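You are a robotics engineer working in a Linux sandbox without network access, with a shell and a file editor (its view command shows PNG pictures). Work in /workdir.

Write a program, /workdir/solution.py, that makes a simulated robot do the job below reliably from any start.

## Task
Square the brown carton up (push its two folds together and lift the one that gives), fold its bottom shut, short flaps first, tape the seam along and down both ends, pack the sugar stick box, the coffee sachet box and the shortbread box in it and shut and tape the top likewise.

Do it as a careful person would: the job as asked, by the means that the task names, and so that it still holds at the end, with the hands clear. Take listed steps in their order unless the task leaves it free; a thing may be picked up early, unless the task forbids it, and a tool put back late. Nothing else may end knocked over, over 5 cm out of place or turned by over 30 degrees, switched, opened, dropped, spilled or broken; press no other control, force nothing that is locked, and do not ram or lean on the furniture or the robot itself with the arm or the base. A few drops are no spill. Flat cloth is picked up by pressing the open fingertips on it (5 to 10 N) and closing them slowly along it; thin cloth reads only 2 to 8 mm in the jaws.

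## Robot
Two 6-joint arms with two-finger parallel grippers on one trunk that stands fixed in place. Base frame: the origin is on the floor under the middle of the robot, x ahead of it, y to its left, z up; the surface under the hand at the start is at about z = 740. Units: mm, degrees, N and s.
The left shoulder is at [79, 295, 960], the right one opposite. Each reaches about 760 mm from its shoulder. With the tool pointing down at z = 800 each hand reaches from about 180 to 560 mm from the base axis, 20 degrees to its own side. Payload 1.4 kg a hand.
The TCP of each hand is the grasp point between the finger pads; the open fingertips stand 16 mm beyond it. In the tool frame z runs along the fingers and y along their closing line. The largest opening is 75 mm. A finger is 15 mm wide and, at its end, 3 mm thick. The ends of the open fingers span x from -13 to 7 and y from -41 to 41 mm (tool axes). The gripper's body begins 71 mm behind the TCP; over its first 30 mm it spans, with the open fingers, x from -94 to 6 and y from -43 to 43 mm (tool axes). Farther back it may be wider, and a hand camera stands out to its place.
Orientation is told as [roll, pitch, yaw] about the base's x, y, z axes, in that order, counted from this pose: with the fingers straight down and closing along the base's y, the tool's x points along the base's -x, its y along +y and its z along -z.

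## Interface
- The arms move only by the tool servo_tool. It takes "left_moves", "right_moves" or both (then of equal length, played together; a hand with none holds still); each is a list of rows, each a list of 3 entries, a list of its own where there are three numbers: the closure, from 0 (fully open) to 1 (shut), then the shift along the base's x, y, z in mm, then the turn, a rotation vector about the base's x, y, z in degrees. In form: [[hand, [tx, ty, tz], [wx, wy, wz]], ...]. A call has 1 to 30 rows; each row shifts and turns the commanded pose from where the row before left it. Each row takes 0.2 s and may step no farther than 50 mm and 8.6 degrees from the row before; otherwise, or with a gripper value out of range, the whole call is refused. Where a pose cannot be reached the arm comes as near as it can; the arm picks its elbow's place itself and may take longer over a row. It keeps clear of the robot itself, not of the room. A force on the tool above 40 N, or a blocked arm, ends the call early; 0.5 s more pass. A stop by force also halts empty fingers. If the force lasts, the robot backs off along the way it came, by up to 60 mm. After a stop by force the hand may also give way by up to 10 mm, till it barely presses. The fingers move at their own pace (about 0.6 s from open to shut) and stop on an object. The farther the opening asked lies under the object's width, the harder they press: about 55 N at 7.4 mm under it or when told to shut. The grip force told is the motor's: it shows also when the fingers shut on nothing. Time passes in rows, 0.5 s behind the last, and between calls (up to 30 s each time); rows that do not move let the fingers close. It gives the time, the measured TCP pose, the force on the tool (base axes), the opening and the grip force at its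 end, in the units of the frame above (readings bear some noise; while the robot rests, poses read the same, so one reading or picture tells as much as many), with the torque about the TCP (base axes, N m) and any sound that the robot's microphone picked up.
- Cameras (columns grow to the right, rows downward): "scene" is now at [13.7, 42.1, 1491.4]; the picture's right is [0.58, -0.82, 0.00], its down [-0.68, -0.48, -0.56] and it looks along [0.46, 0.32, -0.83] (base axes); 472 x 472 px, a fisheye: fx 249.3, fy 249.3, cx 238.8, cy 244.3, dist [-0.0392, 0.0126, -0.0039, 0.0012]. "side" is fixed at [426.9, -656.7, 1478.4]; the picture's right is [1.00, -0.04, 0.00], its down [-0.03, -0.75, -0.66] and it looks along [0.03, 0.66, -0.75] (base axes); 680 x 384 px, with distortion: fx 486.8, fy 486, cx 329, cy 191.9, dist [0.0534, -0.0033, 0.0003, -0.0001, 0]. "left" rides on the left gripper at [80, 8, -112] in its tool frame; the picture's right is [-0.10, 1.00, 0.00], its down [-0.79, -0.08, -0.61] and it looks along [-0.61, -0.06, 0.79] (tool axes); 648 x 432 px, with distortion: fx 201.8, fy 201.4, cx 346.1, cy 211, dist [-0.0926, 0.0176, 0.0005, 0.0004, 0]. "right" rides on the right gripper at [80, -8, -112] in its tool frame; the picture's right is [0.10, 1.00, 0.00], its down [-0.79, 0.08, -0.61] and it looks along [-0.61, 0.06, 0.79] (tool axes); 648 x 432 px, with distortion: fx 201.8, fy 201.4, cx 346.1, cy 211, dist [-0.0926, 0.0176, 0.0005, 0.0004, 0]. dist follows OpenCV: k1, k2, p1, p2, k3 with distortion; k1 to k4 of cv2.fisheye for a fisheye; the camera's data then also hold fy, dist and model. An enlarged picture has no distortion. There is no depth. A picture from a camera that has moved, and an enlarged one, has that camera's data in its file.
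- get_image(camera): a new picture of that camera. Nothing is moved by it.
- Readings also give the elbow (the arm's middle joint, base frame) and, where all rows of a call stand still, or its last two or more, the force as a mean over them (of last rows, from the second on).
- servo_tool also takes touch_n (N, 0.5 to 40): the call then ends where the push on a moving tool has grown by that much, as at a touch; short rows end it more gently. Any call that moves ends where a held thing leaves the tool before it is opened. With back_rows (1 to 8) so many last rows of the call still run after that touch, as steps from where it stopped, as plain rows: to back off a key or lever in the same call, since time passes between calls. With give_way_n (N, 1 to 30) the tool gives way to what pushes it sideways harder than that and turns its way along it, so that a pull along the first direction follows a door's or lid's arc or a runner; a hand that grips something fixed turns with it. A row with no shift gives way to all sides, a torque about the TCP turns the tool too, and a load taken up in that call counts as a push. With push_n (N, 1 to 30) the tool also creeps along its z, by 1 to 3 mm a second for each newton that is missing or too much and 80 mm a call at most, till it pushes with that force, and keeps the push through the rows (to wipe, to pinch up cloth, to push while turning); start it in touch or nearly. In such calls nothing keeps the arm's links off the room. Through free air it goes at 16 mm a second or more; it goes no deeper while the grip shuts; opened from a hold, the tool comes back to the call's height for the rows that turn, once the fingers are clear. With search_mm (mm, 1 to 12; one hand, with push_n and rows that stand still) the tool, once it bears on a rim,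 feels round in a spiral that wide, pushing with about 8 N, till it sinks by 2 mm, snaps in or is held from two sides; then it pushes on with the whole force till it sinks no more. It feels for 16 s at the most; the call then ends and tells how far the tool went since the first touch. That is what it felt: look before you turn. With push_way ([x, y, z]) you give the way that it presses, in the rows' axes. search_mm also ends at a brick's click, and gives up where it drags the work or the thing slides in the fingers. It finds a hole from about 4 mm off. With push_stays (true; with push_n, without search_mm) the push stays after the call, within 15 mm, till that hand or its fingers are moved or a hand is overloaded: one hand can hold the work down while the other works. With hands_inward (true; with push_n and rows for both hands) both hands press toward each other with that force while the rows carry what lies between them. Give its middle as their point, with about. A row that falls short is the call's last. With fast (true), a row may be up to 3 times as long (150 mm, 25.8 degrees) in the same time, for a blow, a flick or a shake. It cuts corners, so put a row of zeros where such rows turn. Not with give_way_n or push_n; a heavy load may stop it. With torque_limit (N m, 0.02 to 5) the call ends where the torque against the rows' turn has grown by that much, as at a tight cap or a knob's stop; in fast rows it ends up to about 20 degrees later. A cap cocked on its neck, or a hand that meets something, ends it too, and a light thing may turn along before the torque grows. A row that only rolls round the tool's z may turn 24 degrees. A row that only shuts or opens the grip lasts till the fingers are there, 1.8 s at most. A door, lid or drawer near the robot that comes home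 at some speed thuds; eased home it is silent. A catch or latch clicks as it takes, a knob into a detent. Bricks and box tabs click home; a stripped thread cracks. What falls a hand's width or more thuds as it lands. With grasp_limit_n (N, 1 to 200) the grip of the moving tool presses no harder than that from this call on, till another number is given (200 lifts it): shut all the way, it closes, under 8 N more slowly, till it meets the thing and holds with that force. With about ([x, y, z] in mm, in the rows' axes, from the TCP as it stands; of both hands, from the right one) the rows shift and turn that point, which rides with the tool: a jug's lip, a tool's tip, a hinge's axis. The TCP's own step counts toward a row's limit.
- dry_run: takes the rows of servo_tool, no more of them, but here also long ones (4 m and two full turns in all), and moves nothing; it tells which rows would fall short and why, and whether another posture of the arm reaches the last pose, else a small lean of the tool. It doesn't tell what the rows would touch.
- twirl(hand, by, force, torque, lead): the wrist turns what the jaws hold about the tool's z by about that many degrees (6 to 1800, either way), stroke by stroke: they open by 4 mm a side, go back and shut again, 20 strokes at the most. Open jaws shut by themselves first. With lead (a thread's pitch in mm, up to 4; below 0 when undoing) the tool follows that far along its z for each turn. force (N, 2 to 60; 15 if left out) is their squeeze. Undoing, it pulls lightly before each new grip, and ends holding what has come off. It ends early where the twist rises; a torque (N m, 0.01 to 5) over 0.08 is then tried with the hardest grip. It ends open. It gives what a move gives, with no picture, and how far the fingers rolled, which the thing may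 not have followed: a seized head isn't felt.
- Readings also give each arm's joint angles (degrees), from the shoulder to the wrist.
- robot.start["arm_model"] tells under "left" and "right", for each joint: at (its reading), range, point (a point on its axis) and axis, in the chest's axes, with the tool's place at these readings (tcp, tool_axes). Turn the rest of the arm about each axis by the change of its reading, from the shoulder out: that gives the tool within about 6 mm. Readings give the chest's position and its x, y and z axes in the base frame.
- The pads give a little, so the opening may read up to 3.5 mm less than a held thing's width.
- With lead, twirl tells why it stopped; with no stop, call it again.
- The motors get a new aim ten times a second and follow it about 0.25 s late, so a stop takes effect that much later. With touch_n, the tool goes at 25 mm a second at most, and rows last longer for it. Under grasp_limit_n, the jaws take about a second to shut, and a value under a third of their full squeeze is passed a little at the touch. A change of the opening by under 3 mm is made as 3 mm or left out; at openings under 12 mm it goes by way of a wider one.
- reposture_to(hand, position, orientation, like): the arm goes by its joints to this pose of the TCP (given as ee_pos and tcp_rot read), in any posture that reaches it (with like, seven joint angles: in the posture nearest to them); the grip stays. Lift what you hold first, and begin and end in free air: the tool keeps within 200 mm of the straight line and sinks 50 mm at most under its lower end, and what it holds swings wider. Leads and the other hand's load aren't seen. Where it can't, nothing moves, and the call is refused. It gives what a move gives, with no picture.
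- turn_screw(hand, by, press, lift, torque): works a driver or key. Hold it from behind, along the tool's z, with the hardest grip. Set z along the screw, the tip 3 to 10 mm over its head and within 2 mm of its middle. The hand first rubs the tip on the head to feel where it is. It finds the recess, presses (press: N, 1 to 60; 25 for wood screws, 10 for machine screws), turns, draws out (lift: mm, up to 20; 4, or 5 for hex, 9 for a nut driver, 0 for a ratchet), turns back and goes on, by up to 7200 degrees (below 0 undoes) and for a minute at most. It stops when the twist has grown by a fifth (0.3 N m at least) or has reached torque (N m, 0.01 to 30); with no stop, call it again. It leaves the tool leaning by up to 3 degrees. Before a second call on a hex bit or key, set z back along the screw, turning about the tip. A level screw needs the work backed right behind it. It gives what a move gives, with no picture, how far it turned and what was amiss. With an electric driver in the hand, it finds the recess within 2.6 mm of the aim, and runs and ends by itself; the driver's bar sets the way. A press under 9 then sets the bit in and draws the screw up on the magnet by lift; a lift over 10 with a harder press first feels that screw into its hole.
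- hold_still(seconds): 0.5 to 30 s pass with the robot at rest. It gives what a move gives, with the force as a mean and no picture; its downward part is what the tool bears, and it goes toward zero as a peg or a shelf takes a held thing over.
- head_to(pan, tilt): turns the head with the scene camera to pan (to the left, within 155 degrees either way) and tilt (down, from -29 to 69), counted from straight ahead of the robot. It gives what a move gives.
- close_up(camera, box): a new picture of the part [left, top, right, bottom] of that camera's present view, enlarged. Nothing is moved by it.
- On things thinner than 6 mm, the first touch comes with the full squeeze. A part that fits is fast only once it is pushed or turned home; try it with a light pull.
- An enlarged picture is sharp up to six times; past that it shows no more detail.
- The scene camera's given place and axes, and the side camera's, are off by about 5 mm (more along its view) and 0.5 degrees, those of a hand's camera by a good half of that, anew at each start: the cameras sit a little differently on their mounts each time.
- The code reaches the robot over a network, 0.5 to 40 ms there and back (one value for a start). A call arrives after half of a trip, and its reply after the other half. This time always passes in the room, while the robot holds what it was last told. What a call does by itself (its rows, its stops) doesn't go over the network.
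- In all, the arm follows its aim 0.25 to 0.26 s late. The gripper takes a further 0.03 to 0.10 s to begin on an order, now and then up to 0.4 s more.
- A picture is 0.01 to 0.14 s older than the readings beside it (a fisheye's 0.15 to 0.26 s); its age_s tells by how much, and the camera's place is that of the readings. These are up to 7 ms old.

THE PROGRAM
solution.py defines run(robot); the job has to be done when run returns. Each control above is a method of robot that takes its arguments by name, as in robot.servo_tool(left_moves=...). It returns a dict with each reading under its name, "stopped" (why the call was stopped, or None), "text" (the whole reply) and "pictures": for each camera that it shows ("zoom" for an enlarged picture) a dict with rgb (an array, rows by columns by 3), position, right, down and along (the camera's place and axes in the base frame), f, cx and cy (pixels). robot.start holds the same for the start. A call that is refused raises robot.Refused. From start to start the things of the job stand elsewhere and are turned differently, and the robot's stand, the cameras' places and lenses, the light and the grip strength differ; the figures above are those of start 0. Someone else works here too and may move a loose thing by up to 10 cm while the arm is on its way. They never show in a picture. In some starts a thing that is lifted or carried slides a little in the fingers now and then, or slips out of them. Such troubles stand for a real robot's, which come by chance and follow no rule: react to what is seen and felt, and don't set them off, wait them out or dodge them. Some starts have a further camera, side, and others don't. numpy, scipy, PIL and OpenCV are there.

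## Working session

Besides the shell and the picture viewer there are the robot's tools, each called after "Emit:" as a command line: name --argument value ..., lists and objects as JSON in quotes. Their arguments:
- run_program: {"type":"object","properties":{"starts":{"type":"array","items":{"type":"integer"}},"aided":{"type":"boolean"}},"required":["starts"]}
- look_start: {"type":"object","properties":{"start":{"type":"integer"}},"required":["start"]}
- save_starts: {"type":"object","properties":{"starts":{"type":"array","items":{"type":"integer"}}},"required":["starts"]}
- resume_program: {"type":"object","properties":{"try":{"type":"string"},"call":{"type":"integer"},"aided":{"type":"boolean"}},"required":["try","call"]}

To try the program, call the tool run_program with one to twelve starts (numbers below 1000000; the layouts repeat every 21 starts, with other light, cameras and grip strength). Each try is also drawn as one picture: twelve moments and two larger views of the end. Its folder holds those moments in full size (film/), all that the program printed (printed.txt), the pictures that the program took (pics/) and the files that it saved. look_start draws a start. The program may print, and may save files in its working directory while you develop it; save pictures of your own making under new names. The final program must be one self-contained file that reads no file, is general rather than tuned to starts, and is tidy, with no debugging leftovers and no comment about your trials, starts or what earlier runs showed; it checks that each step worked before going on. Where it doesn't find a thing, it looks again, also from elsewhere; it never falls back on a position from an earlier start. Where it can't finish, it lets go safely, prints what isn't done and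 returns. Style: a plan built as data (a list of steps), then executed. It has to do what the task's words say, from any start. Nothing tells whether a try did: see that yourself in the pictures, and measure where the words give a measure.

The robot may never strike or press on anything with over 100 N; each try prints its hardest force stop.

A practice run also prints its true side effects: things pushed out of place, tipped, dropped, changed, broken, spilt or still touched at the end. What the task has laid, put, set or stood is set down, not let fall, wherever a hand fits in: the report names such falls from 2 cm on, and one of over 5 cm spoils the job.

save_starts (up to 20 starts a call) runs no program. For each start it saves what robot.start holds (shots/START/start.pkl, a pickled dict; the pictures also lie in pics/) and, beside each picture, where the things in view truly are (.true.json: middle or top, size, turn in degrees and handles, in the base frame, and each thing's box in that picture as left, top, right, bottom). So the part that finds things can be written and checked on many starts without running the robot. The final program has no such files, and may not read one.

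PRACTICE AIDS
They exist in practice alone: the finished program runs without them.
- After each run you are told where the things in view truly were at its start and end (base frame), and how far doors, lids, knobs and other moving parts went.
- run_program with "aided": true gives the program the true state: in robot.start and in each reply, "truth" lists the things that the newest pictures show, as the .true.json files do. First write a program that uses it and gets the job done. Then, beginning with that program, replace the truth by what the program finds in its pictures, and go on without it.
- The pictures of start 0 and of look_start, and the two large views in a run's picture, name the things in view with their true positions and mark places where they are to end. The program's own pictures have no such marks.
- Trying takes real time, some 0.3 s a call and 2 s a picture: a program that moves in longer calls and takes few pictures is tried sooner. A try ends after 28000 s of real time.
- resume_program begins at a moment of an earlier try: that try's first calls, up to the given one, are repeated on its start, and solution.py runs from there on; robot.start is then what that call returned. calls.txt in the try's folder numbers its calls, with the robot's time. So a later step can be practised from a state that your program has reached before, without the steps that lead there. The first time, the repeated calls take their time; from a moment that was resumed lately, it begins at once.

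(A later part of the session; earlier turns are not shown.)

```bash
cd /workdir && cat src/b_arms.py; cat v/drop.py; cat v/g6.py; cat v/g7.py
```

```text
# ---------------------------------------------------------------- the arms

JOINT_STOPS = np.array([[-148, -88, 14, -88, 2, -118.0], [173, 118, 175, 88, 178, 118]])
# an elbow that is nearly straight sways, so the last of its range is left unused
JOINT_LOW, JOINT_HIGH = JOINT_STOPS[0] + [0, 0, 17, 0, 0, 0], JOINT_STOPS[1]
JOINT_STIFFNESS = np.array([80, 80, 80, 15, 12, 10.0])
UPPER_ARM, FOREARM, WRIST_LINK = 264.0, np.array([245.0, 0.0, 60.0]), 74.0
WRIST_TO_TCP = np.array([44.0, 0.0, 166.3])
FLANGE = np.array([[0, 0, 1.0], [0, 1, 0], [-1, 0, 0]])
SHELF = Box(np.array([0, 0, 835.0]), np.eye(3), np.array([310, 1000, 44]))
TABLE_TOP = Box(np.array([700, 0, TABLE - 50]), np.eye(3), np.array([1040, 3000, 100]))


def likeness(q, others):
    """How alike the errors of an arm are at some joint angles and at others."""
    return np.exp(-.5 * (((q - others) / [45, 65, 65, 50, 80, 130]) ** 2).sum(-1))


class Arm:
    """Kinematics, errors, softness and bulk of one arm, and what it was last told."""

    def __init__(self, side):
        self.side, self.sign = side, -1 if side == 'left' else 1
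        self.base = np.array([60, -300.0 * self.sign, 960])
        self.pose = self.aim = None
        self.adrift = False
        self.offsets, self.postures, self.bumps = np.zeros(6), np.zeros((1, 6)), np.zeros((1, 6))
        self.unload()

    def unload(self):
        self.load, self.weight, self.mass_centre = np.zeros((0, 4)), 0.0, np.zeros(3)

    def chain(self, q):
        """The TCP's place and axes as they are read, and each joint's place and axis."""
        R = rot(Z, self.sign * q[0])
        places, axes = [self.base, self.base + R @ [20, 0, 0]], [self.sign * Z] + [R[:, 1]] * 3
        for angle, link in ((q[1], UPPER_ARM * Z), (q[2] - 90, FOREARM), (q[3], WRIST_LINK * X)):
            R = R @ rot(Y, angle)
            places.append(places[-1] + R @ link)
        axes.append(-self.sign * R[:, 2])
        R = R @ rot(Z, -self.sign * (q[4] - 90))
        axes.append(self.sign * R[:, 0])
        R = R @ rot(X, self.sign * q[5]) @ FLANGE
        return places[-1] + R @ WRIST_TO_TCP, R, np.array(places + places[-1:]), np.array(axes)

    def jacobian(self, q):
        """The TCP's shift and turn for a degree of each joint."""
        p, _, places, axes = self.chain(q)
        return np.c_[np.radians(np.cross(axes, p - places)), axes].T

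    def learn(self, postures, errors, spreads):
        """Model the hand's errors, measured at some postures, as offsets of the joints and a smooth rest."""
        self.postures, rest = np.array(postures), np.repeat([25, .8], 3)
        J = np.concatenate([self.jacobian(q) for q in postures])
        spread = 3 * J @ J.T + np.kron(likeness(self.postures[:, None], self.postures), np.diag(rest)) + block_diag(*spreads)
        weights = np.linalg.solve(spread, np.ravel(errors))
        self.offsets, self.bumps = 3 * J.T @ weights, weights.reshape(-1, 6) * rest

    def error(self, q):
        """The shift and turn from where the hand is read to where it truly is."""
        return self.jacobian(q) @ self.offsets + likeness(q, self.postures) @ self.bumps

    def pose_at(self, q, grip):
        return Pose(*self.chain(q)[:2], grip).moved(self.error(q))

    def joints(self, pose):
        """Joint angles that truly give a pose."""
        q = self.inverse(pose)
        for _ in range(2):
            q = self.inverse(pose.moved(-self.error(q)))
        return q

    def inverse(self, pose):
        """Joint angles at which a pose is read; beyond reach, the elbow's angle falls below its range."""
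        wrist = pose.p - pose.R @ WRIST_TO_TCP - self.base
        swing = heading(wrist)
        M = rot(Z, -swing) @ pose.R @ FLANGE.T
        pitch = wrapped(np.degrees(np.arctan2(-M[2, 0], M[0, 0])) - 60) + 60
        c, s = cos_sin(pitch)
        out, up = np.hypot(*wrist[:2]) - 20 - WRIST_LINK * c, wrist[2] + WRIST_LINK * s
        fore, span = np.linalg.norm(FOREARM), np.hypot(out, up)
        bend = np.arccos(np.clip((span ** 2 - UPPER_ARM ** 2 - fore ** 2) / (2 * UPPER_ARM * fore), -1, 1))
        lift = np.degrees(np.arctan2(out, up) - np.arctan2(fore * np.sin(bend), UPPER_ARM + fore * np.cos(bend)))
        elbow = np.degrees(bend + np.arctan2(FOREARM[2], FOREARM[0])) - max(0.0, span - UPPER_ARM - fore)
        return np.array([self.sign * swing, lift, elbow, pitch + 90 - lift - elbow,
                         90 - self.sign * np.degrees(np.arcsin(np.clip(M[1, 0], -1, 1))),
                         self.sign * np.degrees(np.arctan2(-M[1, 2], M[1, 1]))])

    def margin(self, pose):
        """Degrees left to the nearest joint limit."""
        q = self.joints(pose)
        return np.minimum(q - JOINT_LOW, JOINT_HIGH - q).min()

    def closest(self, pose):
        """Joint angles within their ranges that come closest to a pose, and how far they miss it."""
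        def miss(q):
            near = self.pose_at(q, pose.grip)
            return np.r_[near.p - pose.p + (near.R - pose.R) @ TIP, 1.5 * turn_between(pose.R, near.R)]

        q = self.joints(pose)
        if (q > JOINT_LOW + 3).all() and (q < JOINT_HIGH - 3).all():
            return q, 0.0
        fit = least_squares(miss, np.clip(q, JOINT_LOW + 4, JOINT_HIGH - 4), bounds=(JOINT_LOW + 3, JOINT_HIGH - 3), max_nfev=20)
        return fit.x, np.linalg.norm(fit.fun)

    def nearest(self, pose):
        """Joint angles that give a pose, or nearly."""
        q, miss = self.closest(pose)
        if miss > 25:
            raise Trouble(f'the {self.side} hand cannot reach {pose.p.round()}')
        return q

    def command(self, pose):
        """The aim beyond a pose that makes the soft joints exert the pose's wrench there."""
        q = self.nearest(pose)
        torque = np.r_[np.degrees(pose.wrench[:3]) / 1000, pose.wrench[3:]] @ self.jacobian(q)
        q = np.clip(q + np.degrees(torque / JOINT_STIFFNESS), *JOINT_STOPS + [[1], [-1]])
        return Pose(*self.chain(q)[:2], pose.grip)

    def firmly(self, pose, force, at=TIP, stretch=88.0):
        """A pose that exerts a force, or as much of it as the arm can without counting as blocked."""
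        give = np.linalg.norm(self.command(pose.pushing(force / 2, at)).p - self.command(pose).p) * 2
        return pose.pushing(force * stretch / max(give, stretch), at)

    def bearing(self, pose):
        return pose.pushing(self.weight * Z, self.mass_centre)

    def eased(self, pose, spot=np.zeros(3), spare=8.0):
        """The pose, tilted outward about a spot of the hand as far as it takes to reach it."""
        axis = np.cross(pose.p - self.base, Z)
        options = [placed(pose.p + pose.R @ spot, rot(axis, tilt) @ pose.R, spot, pose.grip) for tilt in range(0, 60, 2)]
        return next((option for option in options if self.margin(option) > spare), pose)

    def balls(self, q, grip):
        """Balls (x, y, z, radius) that cover the hand, its load and the arm."""
        pose, places = self.pose_at(q, grip), self.chain(q)[2]
        half = JAWS * (1 - grip) / 2
        finger = [(0, 1, 9, 8), (-8, 3, -8, 13), (-4, 4, -33, 12), (-35, 6, -33, 19), (-4, 4, -58, 12),
                  (-45, 5, -58, 21), (-80, 3, -60, 13)]
        hand = [(x, side * (half + y), z, r) for x, y, z, r in finger for side in (-1, 1)]
        hand += [(x, y, -86, 20) for x in (-78, -44, -10) for y in (-27, 0, 27)]
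        hand += [(-44, 0, -130, 33), (88, -8 * self.sign, -122, 21), (35, 0, -130, 14)]
        hand = np.r_[np.array(hand, float), self.load]
        elbow, bend, wrist = places[2:5]
        links = [(*wrist, 45), (*bend, 45)] + [(*(bend + (elbow - bend) * k), 42) for k in (.25, .5, .75, 1)]
        return np.r_[np.c_[pose.p + hand[:, :3] @ pose.R.T, hand[:, 3]], links]

    def gaps(self, path, grip, boxes, others=()):
        """How far the arm keeps, at each of some joint angles, from its base, each box, each group of other balls and the axis it swings about."""
        balls = np.array([self.balls(q, grip) for q in path])
        centres, radii = balls[..., :3], balls[..., 3]
        offset = centres - self.base
        column = np.hypot(np.maximum(np.hypot(offset[..., 0], offset[..., 1]) - 62, 0), np.maximum(offset[..., 2] - 30, 0))
        gaps = [column] + [box.distance(centres) for box in [SHELF, TABLE_TOP, *boxes]]
        gaps += [(np.linalg.norm(centres[:, :, None] - group[:, :3], axis=-1) - group[:, 3]).min(-1) - 25 for group in others]
        wrist_out = [(self.chain(q)[2][4] - self.base) @ toward(self.sign * q[0]) for q in path]
        return np.c_[(np.array(gaps) - radii).min(-1).T, np.array(wrist_out) - 50]


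def joint_line(start, end, step=4.0):
    return np.linspace(start, end, int(abs((end - start) * [2, 2, 1.5, 1, 1, .7]).max() / step) + 2)


def find_route(start, end, clear):
    """Joint angles from start to end, by a few random detours if the direct way is not clear."""
    if clear(start, end):
        return [start, end]
    random = np.random.default_rng(0)
    trees = [[[start]], [[end]]]
    for attempt in range(600):
        grown, other = trees[attempt % 2], trees[1 - attempt % 2]
        branch = grown[random.integers(len(grown)) if attempt % 4 > 1 else 0]
        aim = other[0][0] if random.random() < .5 else branch[-1]
        via = branch[-1] + (aim - branch[-1]) * random.random() + random.normal(size=6) * random.uniform(4, 25)
        via = np.clip(via, JOINT_LOW + 8, JOINT_HIGH - 8)
        if not clear(branch[-1], via):
            continue
        grown.append(branch + [via])
        for meeting in sorted(other, key=lambda b: np.linalg.norm(b[-1] - via))[:2]:
            if clear(via, meeting[-1]):
                route = (grown[-1] + meeting[::-1])[::1 if attempt % 2 == 0 else -1]
                for i in range(len(route) - 2, 0, -1):
                    if clear(route[i - 1], route[i + 1]):
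                        del route[i]
                return route
    return None


class Body:
    """Moves the two arms and keeps the latest readings."""

    def __init__(self, robot):
        self.robot, self.reading, self.sounds = robot, robot.start, ''
        self.left, self.right = self.arms = Arm('left'), Arm('right')
        for arm in self.arms:
            self.resync(arm, 1 - self.opening(arm) / JAWS)

    def call(self, name, **arguments):
        try:
            reply = getattr(self.robot, name)(**arguments)
        except self.robot.Refused as refusal:
            raise Trouble(f'{name} was refused ({refusal})') from None
        if 'left_ee_pos' in reply:
            self.reading = reply
        self.sounds += ''.join(line for line in reply['text'].split('\n') if 'heard' in line)
        return reply

    def opening(self, arm):
        return self.reading[arm.side + '_grip_width']

    def read(self, arm):
        R = Rotation.from_euler('xyz', self.reading[arm.side + '_tcp_rot'], degrees=True).as_matrix() @ DOWN
        return Pose(np.array(self.reading[arm.side + '_ee_pos'], float), R, 1 - self.opening(arm) / JAWS)

    def measured(self, arm):
        hand = self.read(arm)
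        return hand.moved(arm.error(arm.inverse(hand)))

    def balls(self):
        return np.concatenate([arm.balls(arm.inverse(self.read(arm)), self.read(arm).grip) for arm in self.arms])

    def resync(self, arm, grip):
        grip = float(np.clip(grip, 0, 1))
        arm.pose, arm.aim, arm.adrift = self.measured(arm).gripping(grip), self.read(arm).gripping(grip), True

    def stay(self, name, **arguments):
        """Make a call that is to leave both hands where they are, and bring them back if it is stopped."""
        poses = {arm: [arm.pose] for arm in self.arms}
        if self.call(name, **arguments)['stopped']:
            for arm in self.arms:
                self.resync(arm, arm.aim.grip)
            self.move(poses)

    def wait(self, seconds):
        self.stay('hold_still', seconds=seconds)

    def anchor(self, arm):
        """Tell a hand its aim outright: rows only add to it, and after a stop it is known but roughly."""
        arm.adrift = False
        with suppress(Trouble):
            self.stay('reposture_to', hand=arm.side, position=arm.aim.p.tolist(), like=self.reading[arm.side + '_joint angles'],
                      orientation=Rotation.from_matrix(arm.aim.R @ DOWN).as_euler('xyz', degrees=True).tolist())

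    def play(self, paths, step, turn, options):
        """Play the lists of poses in paths together; gives why it ended early, if it did, and at which pose."""
        rows, aims, stage = {arm: [] for arm in paths}, {arm: [arm.aim] for arm in paths}, []
        for i in range(max(map(len, paths.values()))):
            goals = {arm: arm.command(path[min(i, len(path) - 1)]) for arm, path in paths.items()}
            steps = {arm: (goal.p - aims[arm][-1].p, turn_between(aims[arm][-1].R, goal.R)) for arm, goal in goals.items()}
            count = int(max(max(np.linalg.norm(d) / step, np.linalg.norm(w) / turn) for d, w in steps.values())) + 1
            stage += [i] * count
            for arm, (d, w) in steps.items():
                for _ in range(count):
                    rows[arm].append([float(goals[arm].grip), (d / count).tolist(), (w / count).tolist()])
                    aims[arm].append(Pose(aims[arm][-1].p + d / count, turned(w / count) @ aims[arm][-1].R, goals[arm].grip))
        for first in range(0, len(stage), 30):
            reply = self.call('servo_tool', **{arm.side + '_moves': rows[arm][first:first + 30] for arm in paths}, **options)
            row = re.search(r'row (\d+)', reply['stopped'] or '')
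            last = min(first + (int(row[1]) if row else 30), len(stage))
            for arm in paths:
                arm.aim = aims[arm][last]
            if reply['stopped'] or 'out of reach' in reply['text']:
                for arm in self.arms if reply['stopped'] else paths:
                    self.resync(arm, arm.aim.grip)
                return reply['stopped'] or 'a pose was out of reach', stage[last - 1]
        for arm, path in paths.items():
            arm.pose = path[-1]
        return None, None

    def move(self, paths, step=20.0, turn=7.0, **options):
        """Lead arms through their lists of poses, going on once, more slowly, after a stop.

        A stop relaxes both arms, so an idle one has to take up its push again."""
        idle = {arm: [arm.pose] for arm in self.arms if arm not in paths and arm.pose.wrench.any()}
        for pace in (step, step * .6):
            reason, stage = self.play(paths, pace, turn, options)
            if not reason:
                return
            if idle:
                self.play(idle, 20, 7, {})
            if 'left the tool' in reason:
                raise Slipped('the held thing has left the fingers')
            paths = {arm: path[min(stage + ('reach' in reason), len(path) - 1):] for arm, path in paths.items()}
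        raise Trouble(reason)

    def go(self, arm, *path, **options):
        self.move({arm: path}, **options)

    def route(self, arm, origin, goal, boxes):
        """Poses that take an arm from one pose to another, clear of the boxes and of the other arm."""
        other = self.arms[arm is self.left]
        others = [other.balls(q, other.aim.grip) for q in (other.inverse(other.aim), other.nearest(other.pose))]
        others.append(np.array([[*other.base + height * Z, 70] for height in (-50, 30)]))
        start, end, grip = arm.nearest(origin), arm.nearest(goal), min(origin.grip, goal.grip)
        at_ends = arm.gaps([start, end], grip, boxes, others)

        def clear(room, a, b):
            line = joint_line(a, b)
            need = (at_ends - 2 + abs(line[:, None] - [start, end]).max(-1, keepdims=True) / 2).min(1)
            return (arm.gaps(line, grip, boxes, others) > np.minimum(need, room)).all()

        corners = find_route(start, end, partial(clear, 22)) or find_route(start, end, partial(clear, 10))
        if corners is None:
            raise Trouble(f'no clear way for the {arm.side} hand')
        poses = [arm.pose_at(q, goal.grip) for a, b in zip(corners, corners[1:]) for q in joint_line(a, b, 7)[1:]]
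        return [arm.bearing(pose) for pose in poses[:-1] + [goal]]

    def travel(self, arm, goals, boxes):
        self.go(arm, *[pose for leg in zip([arm.pose, *goals], goals) for pose in self.route(arm, *leg, boxes)], step=35, turn=8.4)
        if arm.adrift:
            self.anchor(arm)
def experiment(job):
    right=job.right
    def gunstate():
        job.eyes.look(WHOLE_TABLE.points()); t=D.T['red tape gun']; return f"{np.array(t['centre']).round()} yaw {t['yaw']} tilt {t['tilt']} fresh {fresh('red tape gun')}"
    for name in ('drag_gun','turn_gun_over','carry_gun'):
        def w(s,*a,f=getattr(type(job),name),name=name):
            f(s,*a); print('    ',D.n,name,gunstate())
        setattr(type(job),name,w)
    for k in eval(OPT['at']):
        gun=job.approach(job.see_gun,lambda gun:{right:gun_grasp(gun,FROM_AHEAD).backed(80).gripping(OPEN)})
        job.take_gun(gun,FROM_AHEAD); job.gun_in_hand=in_hand(GUN_ROLLER,FROM_AHEAD),FROM_AHEAD; job.offset=job.trim=0*Z
        try:
            W=job.gun_way(); job.travel(right,*W[:min(int(k),7)+1])
            if k==6.5: job.go(right,right.bearing(Pose((W[6].p+W[7].p)/2,W[7].R)))
            if k>7: job.go(right,*[job.roller(*s) for s in ((80,35,14),(-40,35,28),(-165,35,35),(-165,-50,35))[:k-7]])
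        except Slipped: print('real slip')
        job.go(right,right.pose.gripping(.6)); job.body.wait(2); right.unload()
        try: job.go(right,right.pose.relaxed().gripping(.3),right.pose.relaxed().gripping(.3).backed(60))
        except Trouble: pass
        job.park(right); print('DROP',k,gunstate(),'carton',cstr(true_carton(job.carton)))
        for _ in range(2):
            try: job.see_carton(); job.lay_gun_ready(); print('   back',gunstate()); break
            except Trouble as e: print('   FAIL',e,gunstate()); job.let_go()
        else: raise SystemExit
    raise SystemExit
PLAN[int(OPT['slot'])].action=experiment
exec(open('/workdir/v/fl2.py').read().split('out=[]')[0])
import time
globals().update({k:v for k,v in M.__dict__.items() if not k.startswith('__')})
def balls(l):
    b=types.SimpleNamespace(start=l['reading']); B=Body(b); return B.balls()
for f in sorted(sum([glob.glob(f'runs/{p}*/looks.pkl') for p in sys.argv[1:]],[])):
    d=f.split('/')[1]; L=pickle.load(open(f,'rb')); c=None; Gd={}; row=[]; errs=[]
    for l in L:
        if l['kind']=='carton' and l.get('result'): c=unplain(l['result'])
        if l['kind']=='goods' and l.get('result'): Gd={k:unplain(x) for k,x in l['result'].items()}
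        if not any(x['kind']=='goods' for x in L): Gd.update({k:on_table(*x['centre'][:2],x['yaw'],GOODS[k]) for k,x in l['truth'].items() if k in GOODS})
        if 'pack the short' in l['step']: Gd={}
        if l['kind']!='gun': continue
        t=l['truth'].get('red tape gun')
        if c is None: c=Carton(440,-92,-34,flaps=dict.fromkeys(SIDES,90.))
        l['pic']['rgb']=cv2.imdecode(l['png'],1); v=View(l['pic'],l['mount'],l['wood'],balls(l)); t0=time.time()
        e=Eyes(None); e.look=lambda p:v; g=e.gun(unplain(l['guess']),c.panels()+list(Gd.values()),l['anywhere']); o=e.fits
        b=round(np.degrees(np.arccos(g.axes[2,2]))) if g else -1; top=max([x[0] for x in o.values()]+[1])
        err=np.linalg.norm(g.centre-t['centre']) if t and g else -1; old=unplain(l.get('result'))
        if t and g and old and t['tilt']<5: errs.append([np.r_[x.centre[:2]-t['centre'][:2],wrapped(heading(x.axes[:,0])-t['yaw'])] for x in (g,old)])
        rival=max([o[k][0] for k in o if k]+[0])/top
        if b or err>8 or rival>.85 or (t and t['tilt']>5): print(d,l['n'],'tilt',t and t['tilt'],'->',b,'err',round(err),[(k,round(x[0]/top,2),round(x[1],2)) for k,x in o.items()],round(time.time()-t0,1))
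        row.append((rival,o.get(0,(0,0))[1],time.time()-t0))
    if row: print(d,len(row),'rival',np.round(np.max(row,0)[0],2),'own',np.round(np.min(row,0)[1],2),'t',np.round(np.max(row,0)[2],1),np.sqrt(np.mean(np.square(errs),0)).round(1).tolist() if errs else '')
import sys; A=sys.argv[1:]; sys.argv=sys.argv[:1]
exec(open('/workdir/v/g6.py').read())
ims=[]
for a in A:
    d,n=a.split(':'); L=pickle.load(open(glob.glob(f'runs/{d}*/looks.pkl')[0],'rb')); c=Carton(440,-92,-34,flaps=dict.fromkeys(SIDES,90.))
    for l in L:
        if l['kind']=='carton' and l.get('result'): c=unplain(l['result'])
        if l['kind']=='gun' and l['n']==int(n): break
    l['pic']['rgb']=cv2.imdecode(l['png'],1); v=View(l['pic'],l['mount'],l['wood'],balls(l))
    e=Eyes(None); e.look=lambda p:v; g=e.gun(unplain(l['guess']),c.panels(),l['anywhere'])
    im=l['pic']['rgb'][...,::-1].copy(); im[v.shows('orange')]=(0,200,255); im[v.shows('red')]=(0,0,255)
    cv2.polylines(im,[cv2.convexHull(v.pixels(np.concatenate([p.points() for p in c.panels()])).astype(np.int32))],1,(255,0,0))
    if g:
        for s in gun_outline(g.centre,g.axes,v.position): cv2.polylines(im,[cv2.convexHull(v.pixels(s).astype(np.int32))],1,(0,255,0))
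    cv2.putText(im,a,(3,14),0,.5,(0,0,0)); ims.append(im)
while len(ims)%3: ims.append(0*im)
cv2.imwrite('v/a.png',np.vstack([np.hstack(ims[i:i+3]) for i in range(0,len(ims),3)]))
```

```bash
cd /workdir && cat runs/158_start61/log.txt | cut -c1-220 | tail -60; ls runs/158_start61; cat src/dev_hook.py | head -120
```

```text
resumed 145_start61 346
DROP 7 [ 603. -378.  767.] yaw 114.0 tilt 176 fresh True carton (385,-54) yaw -34 l90 r90 f90 b90
   see 359 carton moved (438,-93) yaw -34 l86 r86 f90 b90 -> (387,-56) yaw -38 l86 r86 f90 b90
   see 360 gun face -1 [(180, 390, 0.34), (90, 207, 0.17)] 
   see 361 gun face -1 [(180, 5889, 0.59), (90, 2798, 0.25)] 
   see 362 gun face -1 [(180, 5802, 0.58), (90, 2782, 0.25)] 
     368 carry_gun [ 416. -398.  767.] yaw -175.0 tilt 176 fresh True
   see 371 gun face -1 [(0, 3143, 0.32), (180, 8934, 0.76), (90, 3650, 0.46)]  moved [-37.   25.7]
  stop 375 stopped in row 30 (right hand): the arm was blocked; the commanded pose is now the measured one
  stop 376 stopped in row 26 (right hand): the held thing left the tool; the commanded pose is now the measured one
  !! 376 ['turn_gun_over:1821', 'w:2374'] the held thing has left the fingers
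   FAIL the held thing has left the fingers [ 431. -601.  789.] yaw -72.0 tilt 90 fresh True
   see 385 gun face 0 [(0, 1552, 0.18), (180, 1089, 0.17), (90, 7394, 0.71)]  moved [  11.3 -205.9]
     388 drag_gun [ 376. -611.  769.] yaw -87.0 tilt 0 fresh True
   see 391 gun  moved [-49.3  -8.4]
   see 394 gun face 1 [(0, 3448, 0.45), (180, 1746, 0.27), (90, 2731, 0.52)] 
     400 carry_gun [ 466. -426.  769.] yaw 54.0 tilt 0 fresh True
   back [ 466. -426.  769.] yaw 54.0 tilt 0 fresh True
DROP 5 [ 582. -345.  797.] yaw 178.0 tilt 90 fresh True carton (385,-54) yaw -38 l90 r90 f90 b90
   see 417 gun face -1 [(0, 138, 0.16), (180, 370, 0.41), (90, 356, 0.38)] err [ 211.5  -34.4 -175.9]
   see 418 gun face 0 [(0, 1596, 0.17), (180, 4286, 0.42), (90, 6588, 0.56)]  moved [-209.2   33.4]
   see 419 gun face -1 [(0, 1145, 0.16), (180, 3260, 0.41), (90, 3257, 0.47)] err [ 212.7  -30.3 -173.3] moved [210.3 -29.3]
   FAIL the right hand has not got the gun [ 574. -344.  789.] yaw -179.0 tilt 90 fresh True
   see 429 gun face 0 [(180, 3134, 0.28), (90, 6120, 0.52)]  moved [-217.8   32.2]
     432 drag_gun [ 567. -294.  769.] yaw 170.0 tilt 0 fresh True
   see 435 gun  moved [-8.7 49.8]
     443 carry_gun [ 465. -414.  769.] yaw 56.0 tilt 0 fresh True
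   back [ 465. -414.  769.] yaw 56.0 tilt 0 fresh True
DROP 6 [ 569. -197.  789.] yaw 113.0 tilt 90 fresh False carton (308,-10) yaw -22 r90 f90 b90
   see 460 carton moved (387,-55) yaw -38 l86 r86 f90 b90 -> (312,-11) yaw -21 l86 r86 f90 b90
   see 461 gun face 0 [(0, 562, 0.44), (180, 392, 0.3), (90, 1000, 0.93)] 
   see 462 gun face 0 [(0, 6735, 0.51), (180, 4292, 0.32), (90, 11947, 1.06)] 
   see 463 gun face 0 [(0, 6794, 0.52), (180, 4309, 0.33), (90, 12028, 1.07)] 
     466 drag_gun [ 653. -173.  769.] yaw 97.0 tilt 0 fresh True
   see 469 gun  moved [80.  22.6]
     473 drag_gun [ 604. -240.  769.] yaw 101.0 tilt 0 fresh True
   see 476 gun  moved [-48.6 -67.3]
     484 carry_gun [ 465. -419.  769.] yaw 56.0 tilt 0 fresh True
   back [ 465. -419.  769.] yaw 56.0 tilt 0 fresh True
DROP 6.5 [ 680. -131.  769.] yaw 93.0 tilt 0 fresh False carton (309,-4) yaw -20 l90 r90 f90 b90
     509 drag_gun [ 625. -202.  769.] yaw 95.0 tilt 0 fresh True
   see 512 gun  moved [-54.8 -73.1]
     520 carry_gun [ 464. -424.  769.] yaw 57.0 tilt 0 fresh True
   back [ 464. -424.  769.] yaw 57.0 tilt 0 fresh True
DROP 8 [ 341.  -65. 1059.] yaw 140.0 tilt 89 fresh False carton (309,-4) yaw -20 l90 r90 f90 b90
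   see 539 gun face 0 [(0, 344, 0.21), (180, 345, 0.21), (90, 365, 0.23)] 
   see 540 gun face 0 [(0, 2730, 0.2), (180, 3076, 0.22), (90, 3371, 0.24)] 
   see 541 gun face 0 [(0, 2771, 0.2), (180, 3083, 0.21), (90, 3410, 0.24)] 
   FAIL the right hand is held back [355. -71. 978.] yaw 120.0 tilt 85 fresh True
   see 552 gun face 0 [(0, 3271, 0.24), (180, 3585, 0.26), (90, 3818, 0.28)]  moved [ 31.1 -11. ]
     558 drag_gun [342. -75. 970.] yaw 123.0 tilt 90 fresh True
   see 561 gun face 0 [(0, 3457, 0.24), (180, 3899, 0.26), (90, 4408, 0.28)]  moved [-41.7  19.6]
   FAIL the right hand is held back [359. -68. 973.] yaw 124.0 tilt 88 fresh True
calls.txt
film
film.png
log.txt
looks.pkl
pics
printed.txt
solution.py
track.txt
# ======== development only
import sys,pickle,warnings,types,traceback
warnings.simplefilter('ignore'); np.set_printoptions(precision=1,suppress=True,linewidth=200)
sys.path.insert(0,'/workdir')
from lib0 import project as _project
EDGE=dict(enumerate([(250,735),(260,520),(200,600),(245,530),(295,440),(330,530),(240,600),(210,620),(340,470),(205,500),(265,550),(225,520),(300,520),(205,600),(340,540),(270,500),(270,500),(200,520),(230,600),(215,600),(270,460)]))
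import builtins
LOG=open('log.txt','w'); TRACK=open('track.txt','w')
def print(*a,**k): builtins.print(*a,file=LOG,flush=True)
D=types.SimpleNamespace(n=0,T={},job=None,looks=[],states={},start=None,fails=[])
def note(reply):
    for t in reply.get('truth',[]): D.T[t['name'].replace('brown carton ','')]=dict(t,n=D.n)
def true_carton(guess=None):
    T=D.T; g=lambda k:np.array(T[k]['centre'],float)
    if not all(k in T for k in ('back wall','brown carton','back top flap','back bottom flap')): return None
    C=(g('back wall')+g('brown carton'))/2
    d=g('back wall')-g('brown carton'); t=np.array(T['back wall']['axis'],float); corner=180-T['back wall']['now']
    if 'back top flap' in T and 'back bottom flap' in T: t=unit(np.array(T['back top flap']['pivot'])-T['back bottom flap']['pivot'])
    a=np.array(T['back top flap']['axis'],float) if 'back top flap' in T else a
    a=unit(a)*np.sign(a@toward(-65)); yaw=heading(a); floored=guess.floored if guess else False
    end='top' if floored else 'bottom'; t=unit(g('back '+end+' flap') if 0 else np.array(T['back '+end+' flap']['pivot'])-g('back wall'))
    tip=np.degrees(np.arctan2(-t@np.cross(Z,a),t[2])); n=np.cross(t,a)
    if (g('back wall')-g('brown carton'))@n<0: d=-d
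    if abs(corner-90)>1.5 and (d@a>0)!=(corner<90): corner=180-corner
    flaps={}
    for k in SIDES:
        f=T.get(f'{k} {end} flap')
        if f and (k=='front' or k+' wall' in T):
            v=g(k+' wall' if k!='front' else 'brown carton')-C
            if k in('left','right'): side='right' if v@a>0 else 'left'
            else: side='back' if v@n>0 else 'front'
            flaps[side]=f['now']
    c=Carton(C[0],C[1],yaw,tip,corner,floored,dict(dict.fromkeys(SIDES,0.),**flaps)); c.z=C[2]; c.roll=np.degrees(np.arcsin(a[2])); return c
def cstr(c):
    if c is None: return '?'
    return f"({c.x:.0f},{c.y:.0f}) yaw {c.yaw:.0f}"+(f" tip {c.tip:.0f}" if abs(c.tip)>1.5 else '')+(f" roll {c.roll:.0f}" if abs(getattr(c,'roll',0))>1.5 else '')+(f" dz {c.z-c.centre[2]:.0f}" if abs(getattr(c,'z',c.centre[2])-c.centre[2])>3 else '')+(f" al {c.corner:.0f}" if abs(c.corner-90)>2.5 else '')+' '+' '.join(f'{k[0]}{v:.0f}' for k,v in c.flaps.items() if abs(v)>1.5)
def true_box(name,size):
    t=D.T[name]; return on_table(*t['centre'][:2],t['yaw'],size)
def record(kind,pic,guess):
    b=D.job.body; D.looks.append(dict(kind=kind,n=D.n,pic={k:v for k,v in pic.items() if k!='rgb'},png=cv2.imencode('.png',pic['rgb'])[1],truth={k:v for k,v in D.T.items() if v['n']==D.n},guess=plain(guess),reading={k:v for k,v in b.reading.items() if k not in('pictures','truth','text')},load=[a.load for a in b.arms],step=D.step))
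def plain(x):
    if isinstance(x,dict): return {k:plain(v) for k,v in x.items()}
    if isinstance(x,list): return [plain(v) for v in x]
    if isinstance(x,tuple): return tuple(plain(v) for v in x)
    if hasattr(x,'__dataclass_fields__'): return ('__',type(x).__name__,{k:plain(getattr(x,k)) for k in x.__dataclass_fields__})
    return x
def unplain(x):
    if isinstance(x,dict): return {k:unplain(v) for k,v in x.items()}
    if isinstance(x,list): return [unplain(v) for v in x]
    if isinstance(x,tuple) and len(x)==3 and isinstance(x[0],str) and x[0]=='__': return globals()[x[1]](**unplain(x[2]))
    if isinstance(x,tuple): return tuple(unplain(v) for v in x)
    return x
#EYES
_ch=Eyes.calibrate_hand
def ch(arm,views,hands,*things):
    pickle.dump(plain(dict(side=arm.side,pics=D.hp[-len(views):],hands=hands,things=list(things),T=dict(D.T))),open(f'cal_{arm.side}.pkl','wb')); return _ch(arm,views,hands,*things)
Eyes.calibrate_hand=staticmethod(ch); _hv=Eyes.hand_view; D.hp=[]
def hv(s,arm):
    v=_hv(s,arm); p=D.last['pictures'][arm.side]; D.hp.append(dict(pic={k:x for k,x in p.items() if k!='rgb'},png=cv2.imencode('.png',p['rgb'])[1])); return v
Eyes.hand_view=hv
def fresh(k): return D.T.get(k,{}).get('n',-9)>=D.n-1
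_look=Eyes.look
def look(s,points):
    v=_look(s,points); f=sys._getframe(1); kind=f.f_code.co_name; L=f.f_locals
    record(kind,D.last['pictures']['zoom'],[L.get(k) for k in ('point','axes','height')] if kind=='roller' else L.get('guess',L.get('guesses',L.get('carton')))); D.looks[-1].update(mount=s.mount,wood=s.wood,anywhere=L.get('anywhere')); return v
Eyes.look=look
def spy(name,report):
    f=getattr(Eyes,name)
    def g(s,*a):
        r=f(s,*a); D.looks[-1]['result']=plain(r)
        try: t='NOT SEEN' if r is None and name!='calibrate' else report(s,r,*a)
        except Exception as e: t=f'? {e!r}'
        if t: print('   see',D.n,name,t)
        return r
    setattr(Eyes,name,g)
def rep_carton(s,c,g,any):
    t=true_carton(g); moved=g and (np.hypot(c.x-g.x,c.y-g.y)>40 or c.tip!=g.tip)
    if t is None or not fresh('back wall'): return f'moved {cstr(g)} -> {cstr(c)}' if moved else ''
    e=np.array([c.x-t.x,c.y-t.y,c.yaw-t.yaw,c.corner-t.corner])
    if moved or (abs(e)>[6,6,3,8]).any() or abs(c.tip-t.tip)>20: return f'{"moved "+cstr(g)+" -> " if moved else ""}{cstr(c)} TRUE {cstr(t)}'
def berr(b,k,per): return np.r_[b.centre[:2]-D.T[k]['centre'][:2],wrapped(heading(b.axes[:,0])-D.T[k]['yaw'],per)]
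def rep_goods(s,G,g,c,any):
    return ' '.join(f'{k[:3]} {berr(b,k,180)}' for k,b in G.items() if fresh(k) and abs(berr(b,k,180)).max()>6)+' '.join(f' {k[:3]} moved {(b.centre-g[k].centre)[:2]}' for k,b in G.items() if g[k] and np.linalg.norm(b.centre-g[k].centre)>25)
def rep_gun(s,b,g,c,any):
    k='red tape gun'; return (f'face {b.axes[2,2]:.0f} {[(k,round(float(x[0])),round(float(x[1]),2)) for k,x in s.fits.items()]} ' if len(s.fits)>1 or b.axes[2,2]<.5 else '')+(f'err {berr(b,k,360)}' if fresh(k) and abs(berr(b,k,360)).max()>6 else '')+(f' moved {(b.centre-g.centre)[:2]}' if g and np.linalg.norm(b.centre-g.centre)>30 else '')
def rep_roller(s,r,hand,point,axes,h):
    A=D.job.carton.axes; out=f'seen-read {(r[0]-point)@A} turn {turn_between(axes,r[1])@A}'
    if fresh('red tape gun'): P,G=true_gun(axes); out+=f' err {(r[0]-P)@A}'
    return out
spy('carton',rep_carton); spy('goods',rep_goods); spy('gun',rep_gun); spy('roller',rep_roller); spy('calibrate',lambda s,r:f'{s.mount[:3]} {s.mount[3:].round(2).tolist()}')
spy('room',lambda s,r:f'{r.front} {r.left} {[(f.centre[:2],f.size[1]) for f in r.fixtures]}')
def true_gun(axes):
    t=D.T['red tape gun']; c=np.array(t['centre'],float); d=unit(c-np.array(t['handles'][0]))
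    from scipy.optimize import least_squares
    def res(w):
        G=turned(w)@axes; v=G[:,1] if abs(G[2,1])<abs(G[2,0]) else G[:,0]
        return np.r_[(G@unit([94,18,0])-d)*57,np.degrees(np.arccos(G[2,2]))-t['tilt'],w*[.05,.05,.5]]
    G=turned(least_squares(res,np.zeros(3)).x)@axes; return c+G@GUN_ROLLER,G
def roller_str(job):
    b=job.body; m=b.measured(b.right); spot,hold=job.gun_in_hand; c=true_carton(job.carton); out=f" rol{((m.p+m.R@spot-c.on_top())@c.axes).round()}"
    if 'look' in OPT:
        job.eyes.look(m.p+m.R@spot+lattice(2)*250); P,G=true_gun(m.R@hold.T); out+=f" true{((P-c.on_top())@c.axes).round()} turn{(turn_between(m.R@hold.T,G)@c.axes).round()}"
    if OPT.get('look')=='2' and (m.p+m.R@spot-c.on_top())@c.a>30:
        if not hasattr(D,'side'): D.side=b.call('get_image',camera='side')['pictures']['side']
        u,v=_project(D.side,c.on_top(110))[0]; b.call('close_up',camera='side',box=[int(u-57),int(v-40),int(u+57),int(v+40)])
    return out
_call=Body.call
def call(s,name,**k):
    D.n+=1; r=D.last=_call(s,name,**k); note(r)
    f=sys._getframe(1); names=[]
    while f:
        if f.f_code.co_name not in('go','move','play','run','run1','f','call','g','<module>') and f.f_code.co_filename==call.__code__.co_filename: names.append(f.f_code.co_name)
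        f=f.f_back
    try: c=cstr(true_carton(D.job.carton))+('' if fresh('back wall') else '?')
    except Exception: c='?'
    builtins.print(D.n,name[:5],'<'.join(names[:3]),'|',c,'|',*[f"{k[:3]}{np.array(D.T[k]['centre']).round().astype(int).tolist()}{D.T[k]['yaw']:.0f}{'' if fresh(k) else '?'}".replace(' ','') for k in ['red tape gun',*GOODS] if k in D.T],'|',*[f"{a.side[0]}{s.measured(a).p.round().astype(int).tolist()}{s.opening(a):.0f}".replace(' ','') for a in s.arms],*[l for l in r['text'].split('\n') if 'heard' in l or 'reach' in l],file=TRACK,flush=True)
    return r
Body.call=call
_play=Body.play
def play(s,*a):
```

```bash
cd /workdir && sed -n '120,190p' src/dev_hook.py; awk '$1>=366 && $1<=380' runs/158_start61/track.txt | cut -c1-220; sed -n '372,378p' runs/158_start61/calls.txt | cut -c1-300
```

```text
def play(s,*a):
    r=_play(s,*a)
    if r[0]: print('  stop',D.n,r[0][:110])
    return r
Body.play=play
_move=Body.move
def move(s,paths,**k):
    f=sys._getframe(1); names=[]
    while f:
        if f.f_code.co_name not in('go','move','travel','run','<module>') and f.f_code.co_filename==move.__code__.co_filename: names.append(f'{f.f_code.co_name}:{f.f_lineno}')
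        f=f.f_back
    s.sounds0=len(s.sounds)
    try: _move(s,paths,**k)
    except Trouble as e: print('  !!',D.n,names[:2],str(e)[:60]); raise
    if any(n.split(':')[0] in OPT.get('v','').split(',') for n in names) and 'park' not in str(names):
        print('  ',D.n,names[0].split(':')[0][:9],cstr(true_carton(D.job.carton)),*[f'e{a.side[0]}{(s.measured(a).p-a.pose.p).round()}' for a in paths],s.sounds[s.sounds0:].replace('heard:',''),roller_str(D.job) if 'tape_seam' in str(names) and s.right in paths else '',tip_str(D.job,list(paths)[0]) if 'push_flap' in names[0] else '')
Body.move=move
def tip_str(job,arm):
    c=true_carton(job.carton); side='front' if 'long' in D.step else 'back' if 'hold' in D.step else arm.side; f=c.flap(side); m=job.body.measured(arm); P=m.p+m.R@TIP-f.hinge; an=c.flaps[side]
    return f"tip r{P@f.along(an):.0f} h{P@f.outward(an):.0f} n{P@c.n:.0f}"
def post_mortem(job):
    b=job.body; P=job.carton.centre if job.carton else [450,-100,800]
    for cam,h in (('scene',90),('side',150)):
        try:
            u,v=_project(b.call('get_image',camera=cam)['pictures'][cam],P)[0]; b.call('close_up',camera=cam,box=[int(max(u-h,0)),int(max(v-h*.8,0)),int(u+h),int(min(v+h*.8,384))])
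        except Exception as e: print('no',cam)
real_run=run
def run(robot):
    try: run1(robot)
    finally:
        try: robot.close_up(camera='scene',box=[226,440,246,460])
        except Exception: pass
        pickle.dump(D.looks,open('looks.pkl','wb')); LOG.close(); L=open('log.txt').read().split('\n')
        builtins.print(len(D.fails),'troubles |',*[l[:50] for l in L if l][-1:],'| stops',sum(l.startswith('  stop') for l in L))
def run1(robot):
    note(robot.start); job=D.job=Job(robot); first=0; D.n=0; D.step=''
    if 'resume' in OPT:
        import glob,re
        tr,n=[(d.split('/')[-2],n) for d in glob.glob(f'/workdir/runs/{OPT["resume"]}*/calls.txt') for n,t in re.findall(r'^(\d+) ([\d.]+) s',open(d).read(),re.M) if abs(float(t)-robot.start['time_s'])<1.5 and int(n) in pickle.load(open(d.replace('calls.txt','states.pkl'),'rb'))][0]; print('resumed',tr,n)
        S=pickle.load(open(f'/workdir/runs/{tr}/states.pkl','rb')); D.states={k:v for k,v in S.items() if k<=int(n)}; st=unplain(S[int(n)]); D.n=int(n); first=st['next']; D.T=dict(st['T'],**D.T)
        job.__dict__.update(st['job']); job.eyes.__dict__.update(st['eyes'])
        for a,x in zip(job.body.arms,st['arms']): a.__dict__.update(x)
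    class Stop(Exception): pass
    count=[0]
    def wrap(st,i):
        act=st.action
        def f(job):
            D.step=name=st.name
            if i>=int(OPT.get('upto',99)) or count[0]>=int(OPT.get('steps',999)): raise Stop
            count[0]+=1
            try: act(job)
            except Trouble as trouble:
                print(f'FAILED {name}: {trouble} |',D.n,cstr(true_carton(job.carton))); D.fails.append(name); post_mortem(job)
                if OPT.get('retry')=='0': raise Stop
                raise
            c=true_carton(job.carton); extra=''
            if name.startswith('pack') and c: t=D.T[name[9:]]; extra=f"{(np.array(t['centre'])-c.centre)@c.axes} yaw {wrapped(t['yaw']-c.yaw,180):.0f} tilt {t['tilt']}"
            print(f'{i} #{D.n} t={job.body.reading["time_s"]:.0f} {name}:',cstr(c),extra,job.body.sounds.replace('heard:','').replace(', ',' ').replace('rip','r').replace(' r','r') if 'tape_seam' not in OPT.get('v','') else ''); job.body.sounds=''
            D.states[D.n]=plain(dict(next=i+1,T=dict(D.T),job={k:v for k,v in job.__dict__.items() if k not in('body','left','right','go','move','eyes')},eyes={k:v for k,v in job.eyes.__dict__.items() if k!='body'},arms=[dict(a.__dict__) for a in job.body.arms]))
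            pickle.dump(D.states,open('states.pkl','wb'))
        st.action=f
    for i,st in enumerate(PLAN): wrap(st,i)
    for i,st in {id(l):(i-1,l) for i,st in enumerate(PLAN) for l in st.lead_up if l not in PLAN}.values(): wrap(st,i)
    del PLAN[:first]; globals()['Job']=type('J',(),{'__new__':lambda c,r:job})
    try: real_run(robot)
    except (Stop,SystemExit): pass
    except Exception: traceback.print_exc(file=LOG)
    if 'steps' in OPT: post_mortem(job)
366 servo carry_gun<w<move_gun | (385,-54) yaw -38 l90 r90 f90 b90 | red[412,-398,786]-175 sug[290,174,758]90 cof[489,150,760]-46 sho[437,260,757]-154 | l[259,521,980]74 r[502,-406,783]22
367 servo leave_gun<carry_gun<w | (385,-54) yaw -38 l90 r90 f90 b90 | red[416,-397,774]-175 sug[290,174,758]90 cof[489,150,760]-46 sho[437,260,757]-154 | l[259,521,980]74 r[504,-406,772]22
368 servo leave_gun<carry_gun<w | (385,-54) yaw -38 l90 r90 f90 b90 | red[416,-398,767]-175 sug[290,174,758]90 cof[489,150,760]-46 sho[437,260,757]-154 | l[259,521,980]74 r[497,-401,846]60
369 close look<look<gunstate | (385,-54) yaw -38 l90 r90 f90 b90 | red[416,-398,767]-175 sug[290,174,758]90 cof[489,150,760]-46 sho[437,260,757]-154 | l[259,521,980]74 r[497,-401,846]60
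370 servo travel<travel<park | (385,-54) yaw -38 l90 r90 f90 b90 | red[416,-398,767]-175 sug[290,174,758]90 cof[489,150,760]-46 sho[437,260,757]-154 | l[259,521,980]74 r[261,-525,980]75
371 close look<look<gun | (385,-54) yaw -38 l90 r90 f90 b90? | red[416,-398,767]-175 sug[290,174,758]90 cof[489,150,760]-46 sho[437,260,757]-154 | l[259,521,980]74 r[261,-525,980]75
372 servo travel<travel<turn_gun_over | (385,-54) yaw -38 l90 r90 f90 b90 | red[416,-398,767]-175 sug[290,174,758]90 cof[489,150,760]-46 sho[437,260,757]-154 | l[259,521,980]74 r[519,-403,847]75
373 servo turn_gun_over<w<move_gun | (385,-54) yaw -38 l90 r90 f90 b90 | red[416,-399,767]-173 sug[290,174,758]90 cof[489,150,760]-46 sho[437,260,757]-154 | l[259,521,981]74 r[545,-399,770]22
374 servo turn_gun_over<w<move_gun | (385,-54) yaw -38 l90 r90 f90 b90 | red[539,-385,894]-171 sug[290,174,758]90 cof[489,150,760]-46 sho[437,260,757]-154 | l[259,521,981]74 r[545,-401,1032]22
375 servo turn_gun_over<w<move_gun | (385,-54) yaw -38 l90 r90 f90 b90? | red[427,-561,827]-76 sug[290,174,758]90 cof[489,150,760]-46 sho[437,260,757]-154 | l[259,521,981]74 r[390,-485,946]28
376 servo turn_gun_over<w<move_gun | (385,-54) yaw -38 l90 r90 f90 b90? | red[431,-601,789]-72 sug[290,174,758]90 cof[489,150,760]-46 sho[437,260,757]-154 | l[259,521,981]74 r[313,-432,783]7
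377 close look<look<gunstate | (385,-54) yaw -38 l90 r90 f90 b90? | red[431,-601,789]-72 sug[290,174,758]90 cof[489,150,760]-46 sho[437,260,757]-154 | l[259,521,981]74 r[313,-432,783]7
378 servo let_go<experiment | (385,-54) yaw -38 l90 r90 f90 b90? | red[431,-601,789]-72 sug[290,174,758]90 cof[489,150,760]-46 sho[437,260,757]-154 | l[259,521,981]74 r[261,-439,830]38
379 servo let_go<experiment | (385,-54) yaw -38 l90 r90 f90 b90? | red[431,-601,789]-72 sug[290,174,758]90 cof[489,150,760]-46 sho[437,260,757]-154 | l[233,509,1042]74 r[261,-439,830]38
380 servo travel<travel<park | (385,-54) yaw -38 l90 r90 f90 b90? | red[431,-601,789]-72 sug[290,174,758]90 cof[489,150,760]-46 sho[437,260,757]-154 | l[260,520,983]74 r[261,-439,830]38
372 758.9 s servo_tool
373 764.2 s servo_tool
374 770.8 s servo_tool
375 777.8 s servo_tool
376 784.5 s servo_tool
377 784.5 s close_up
378 786.7 s servo_tool
```

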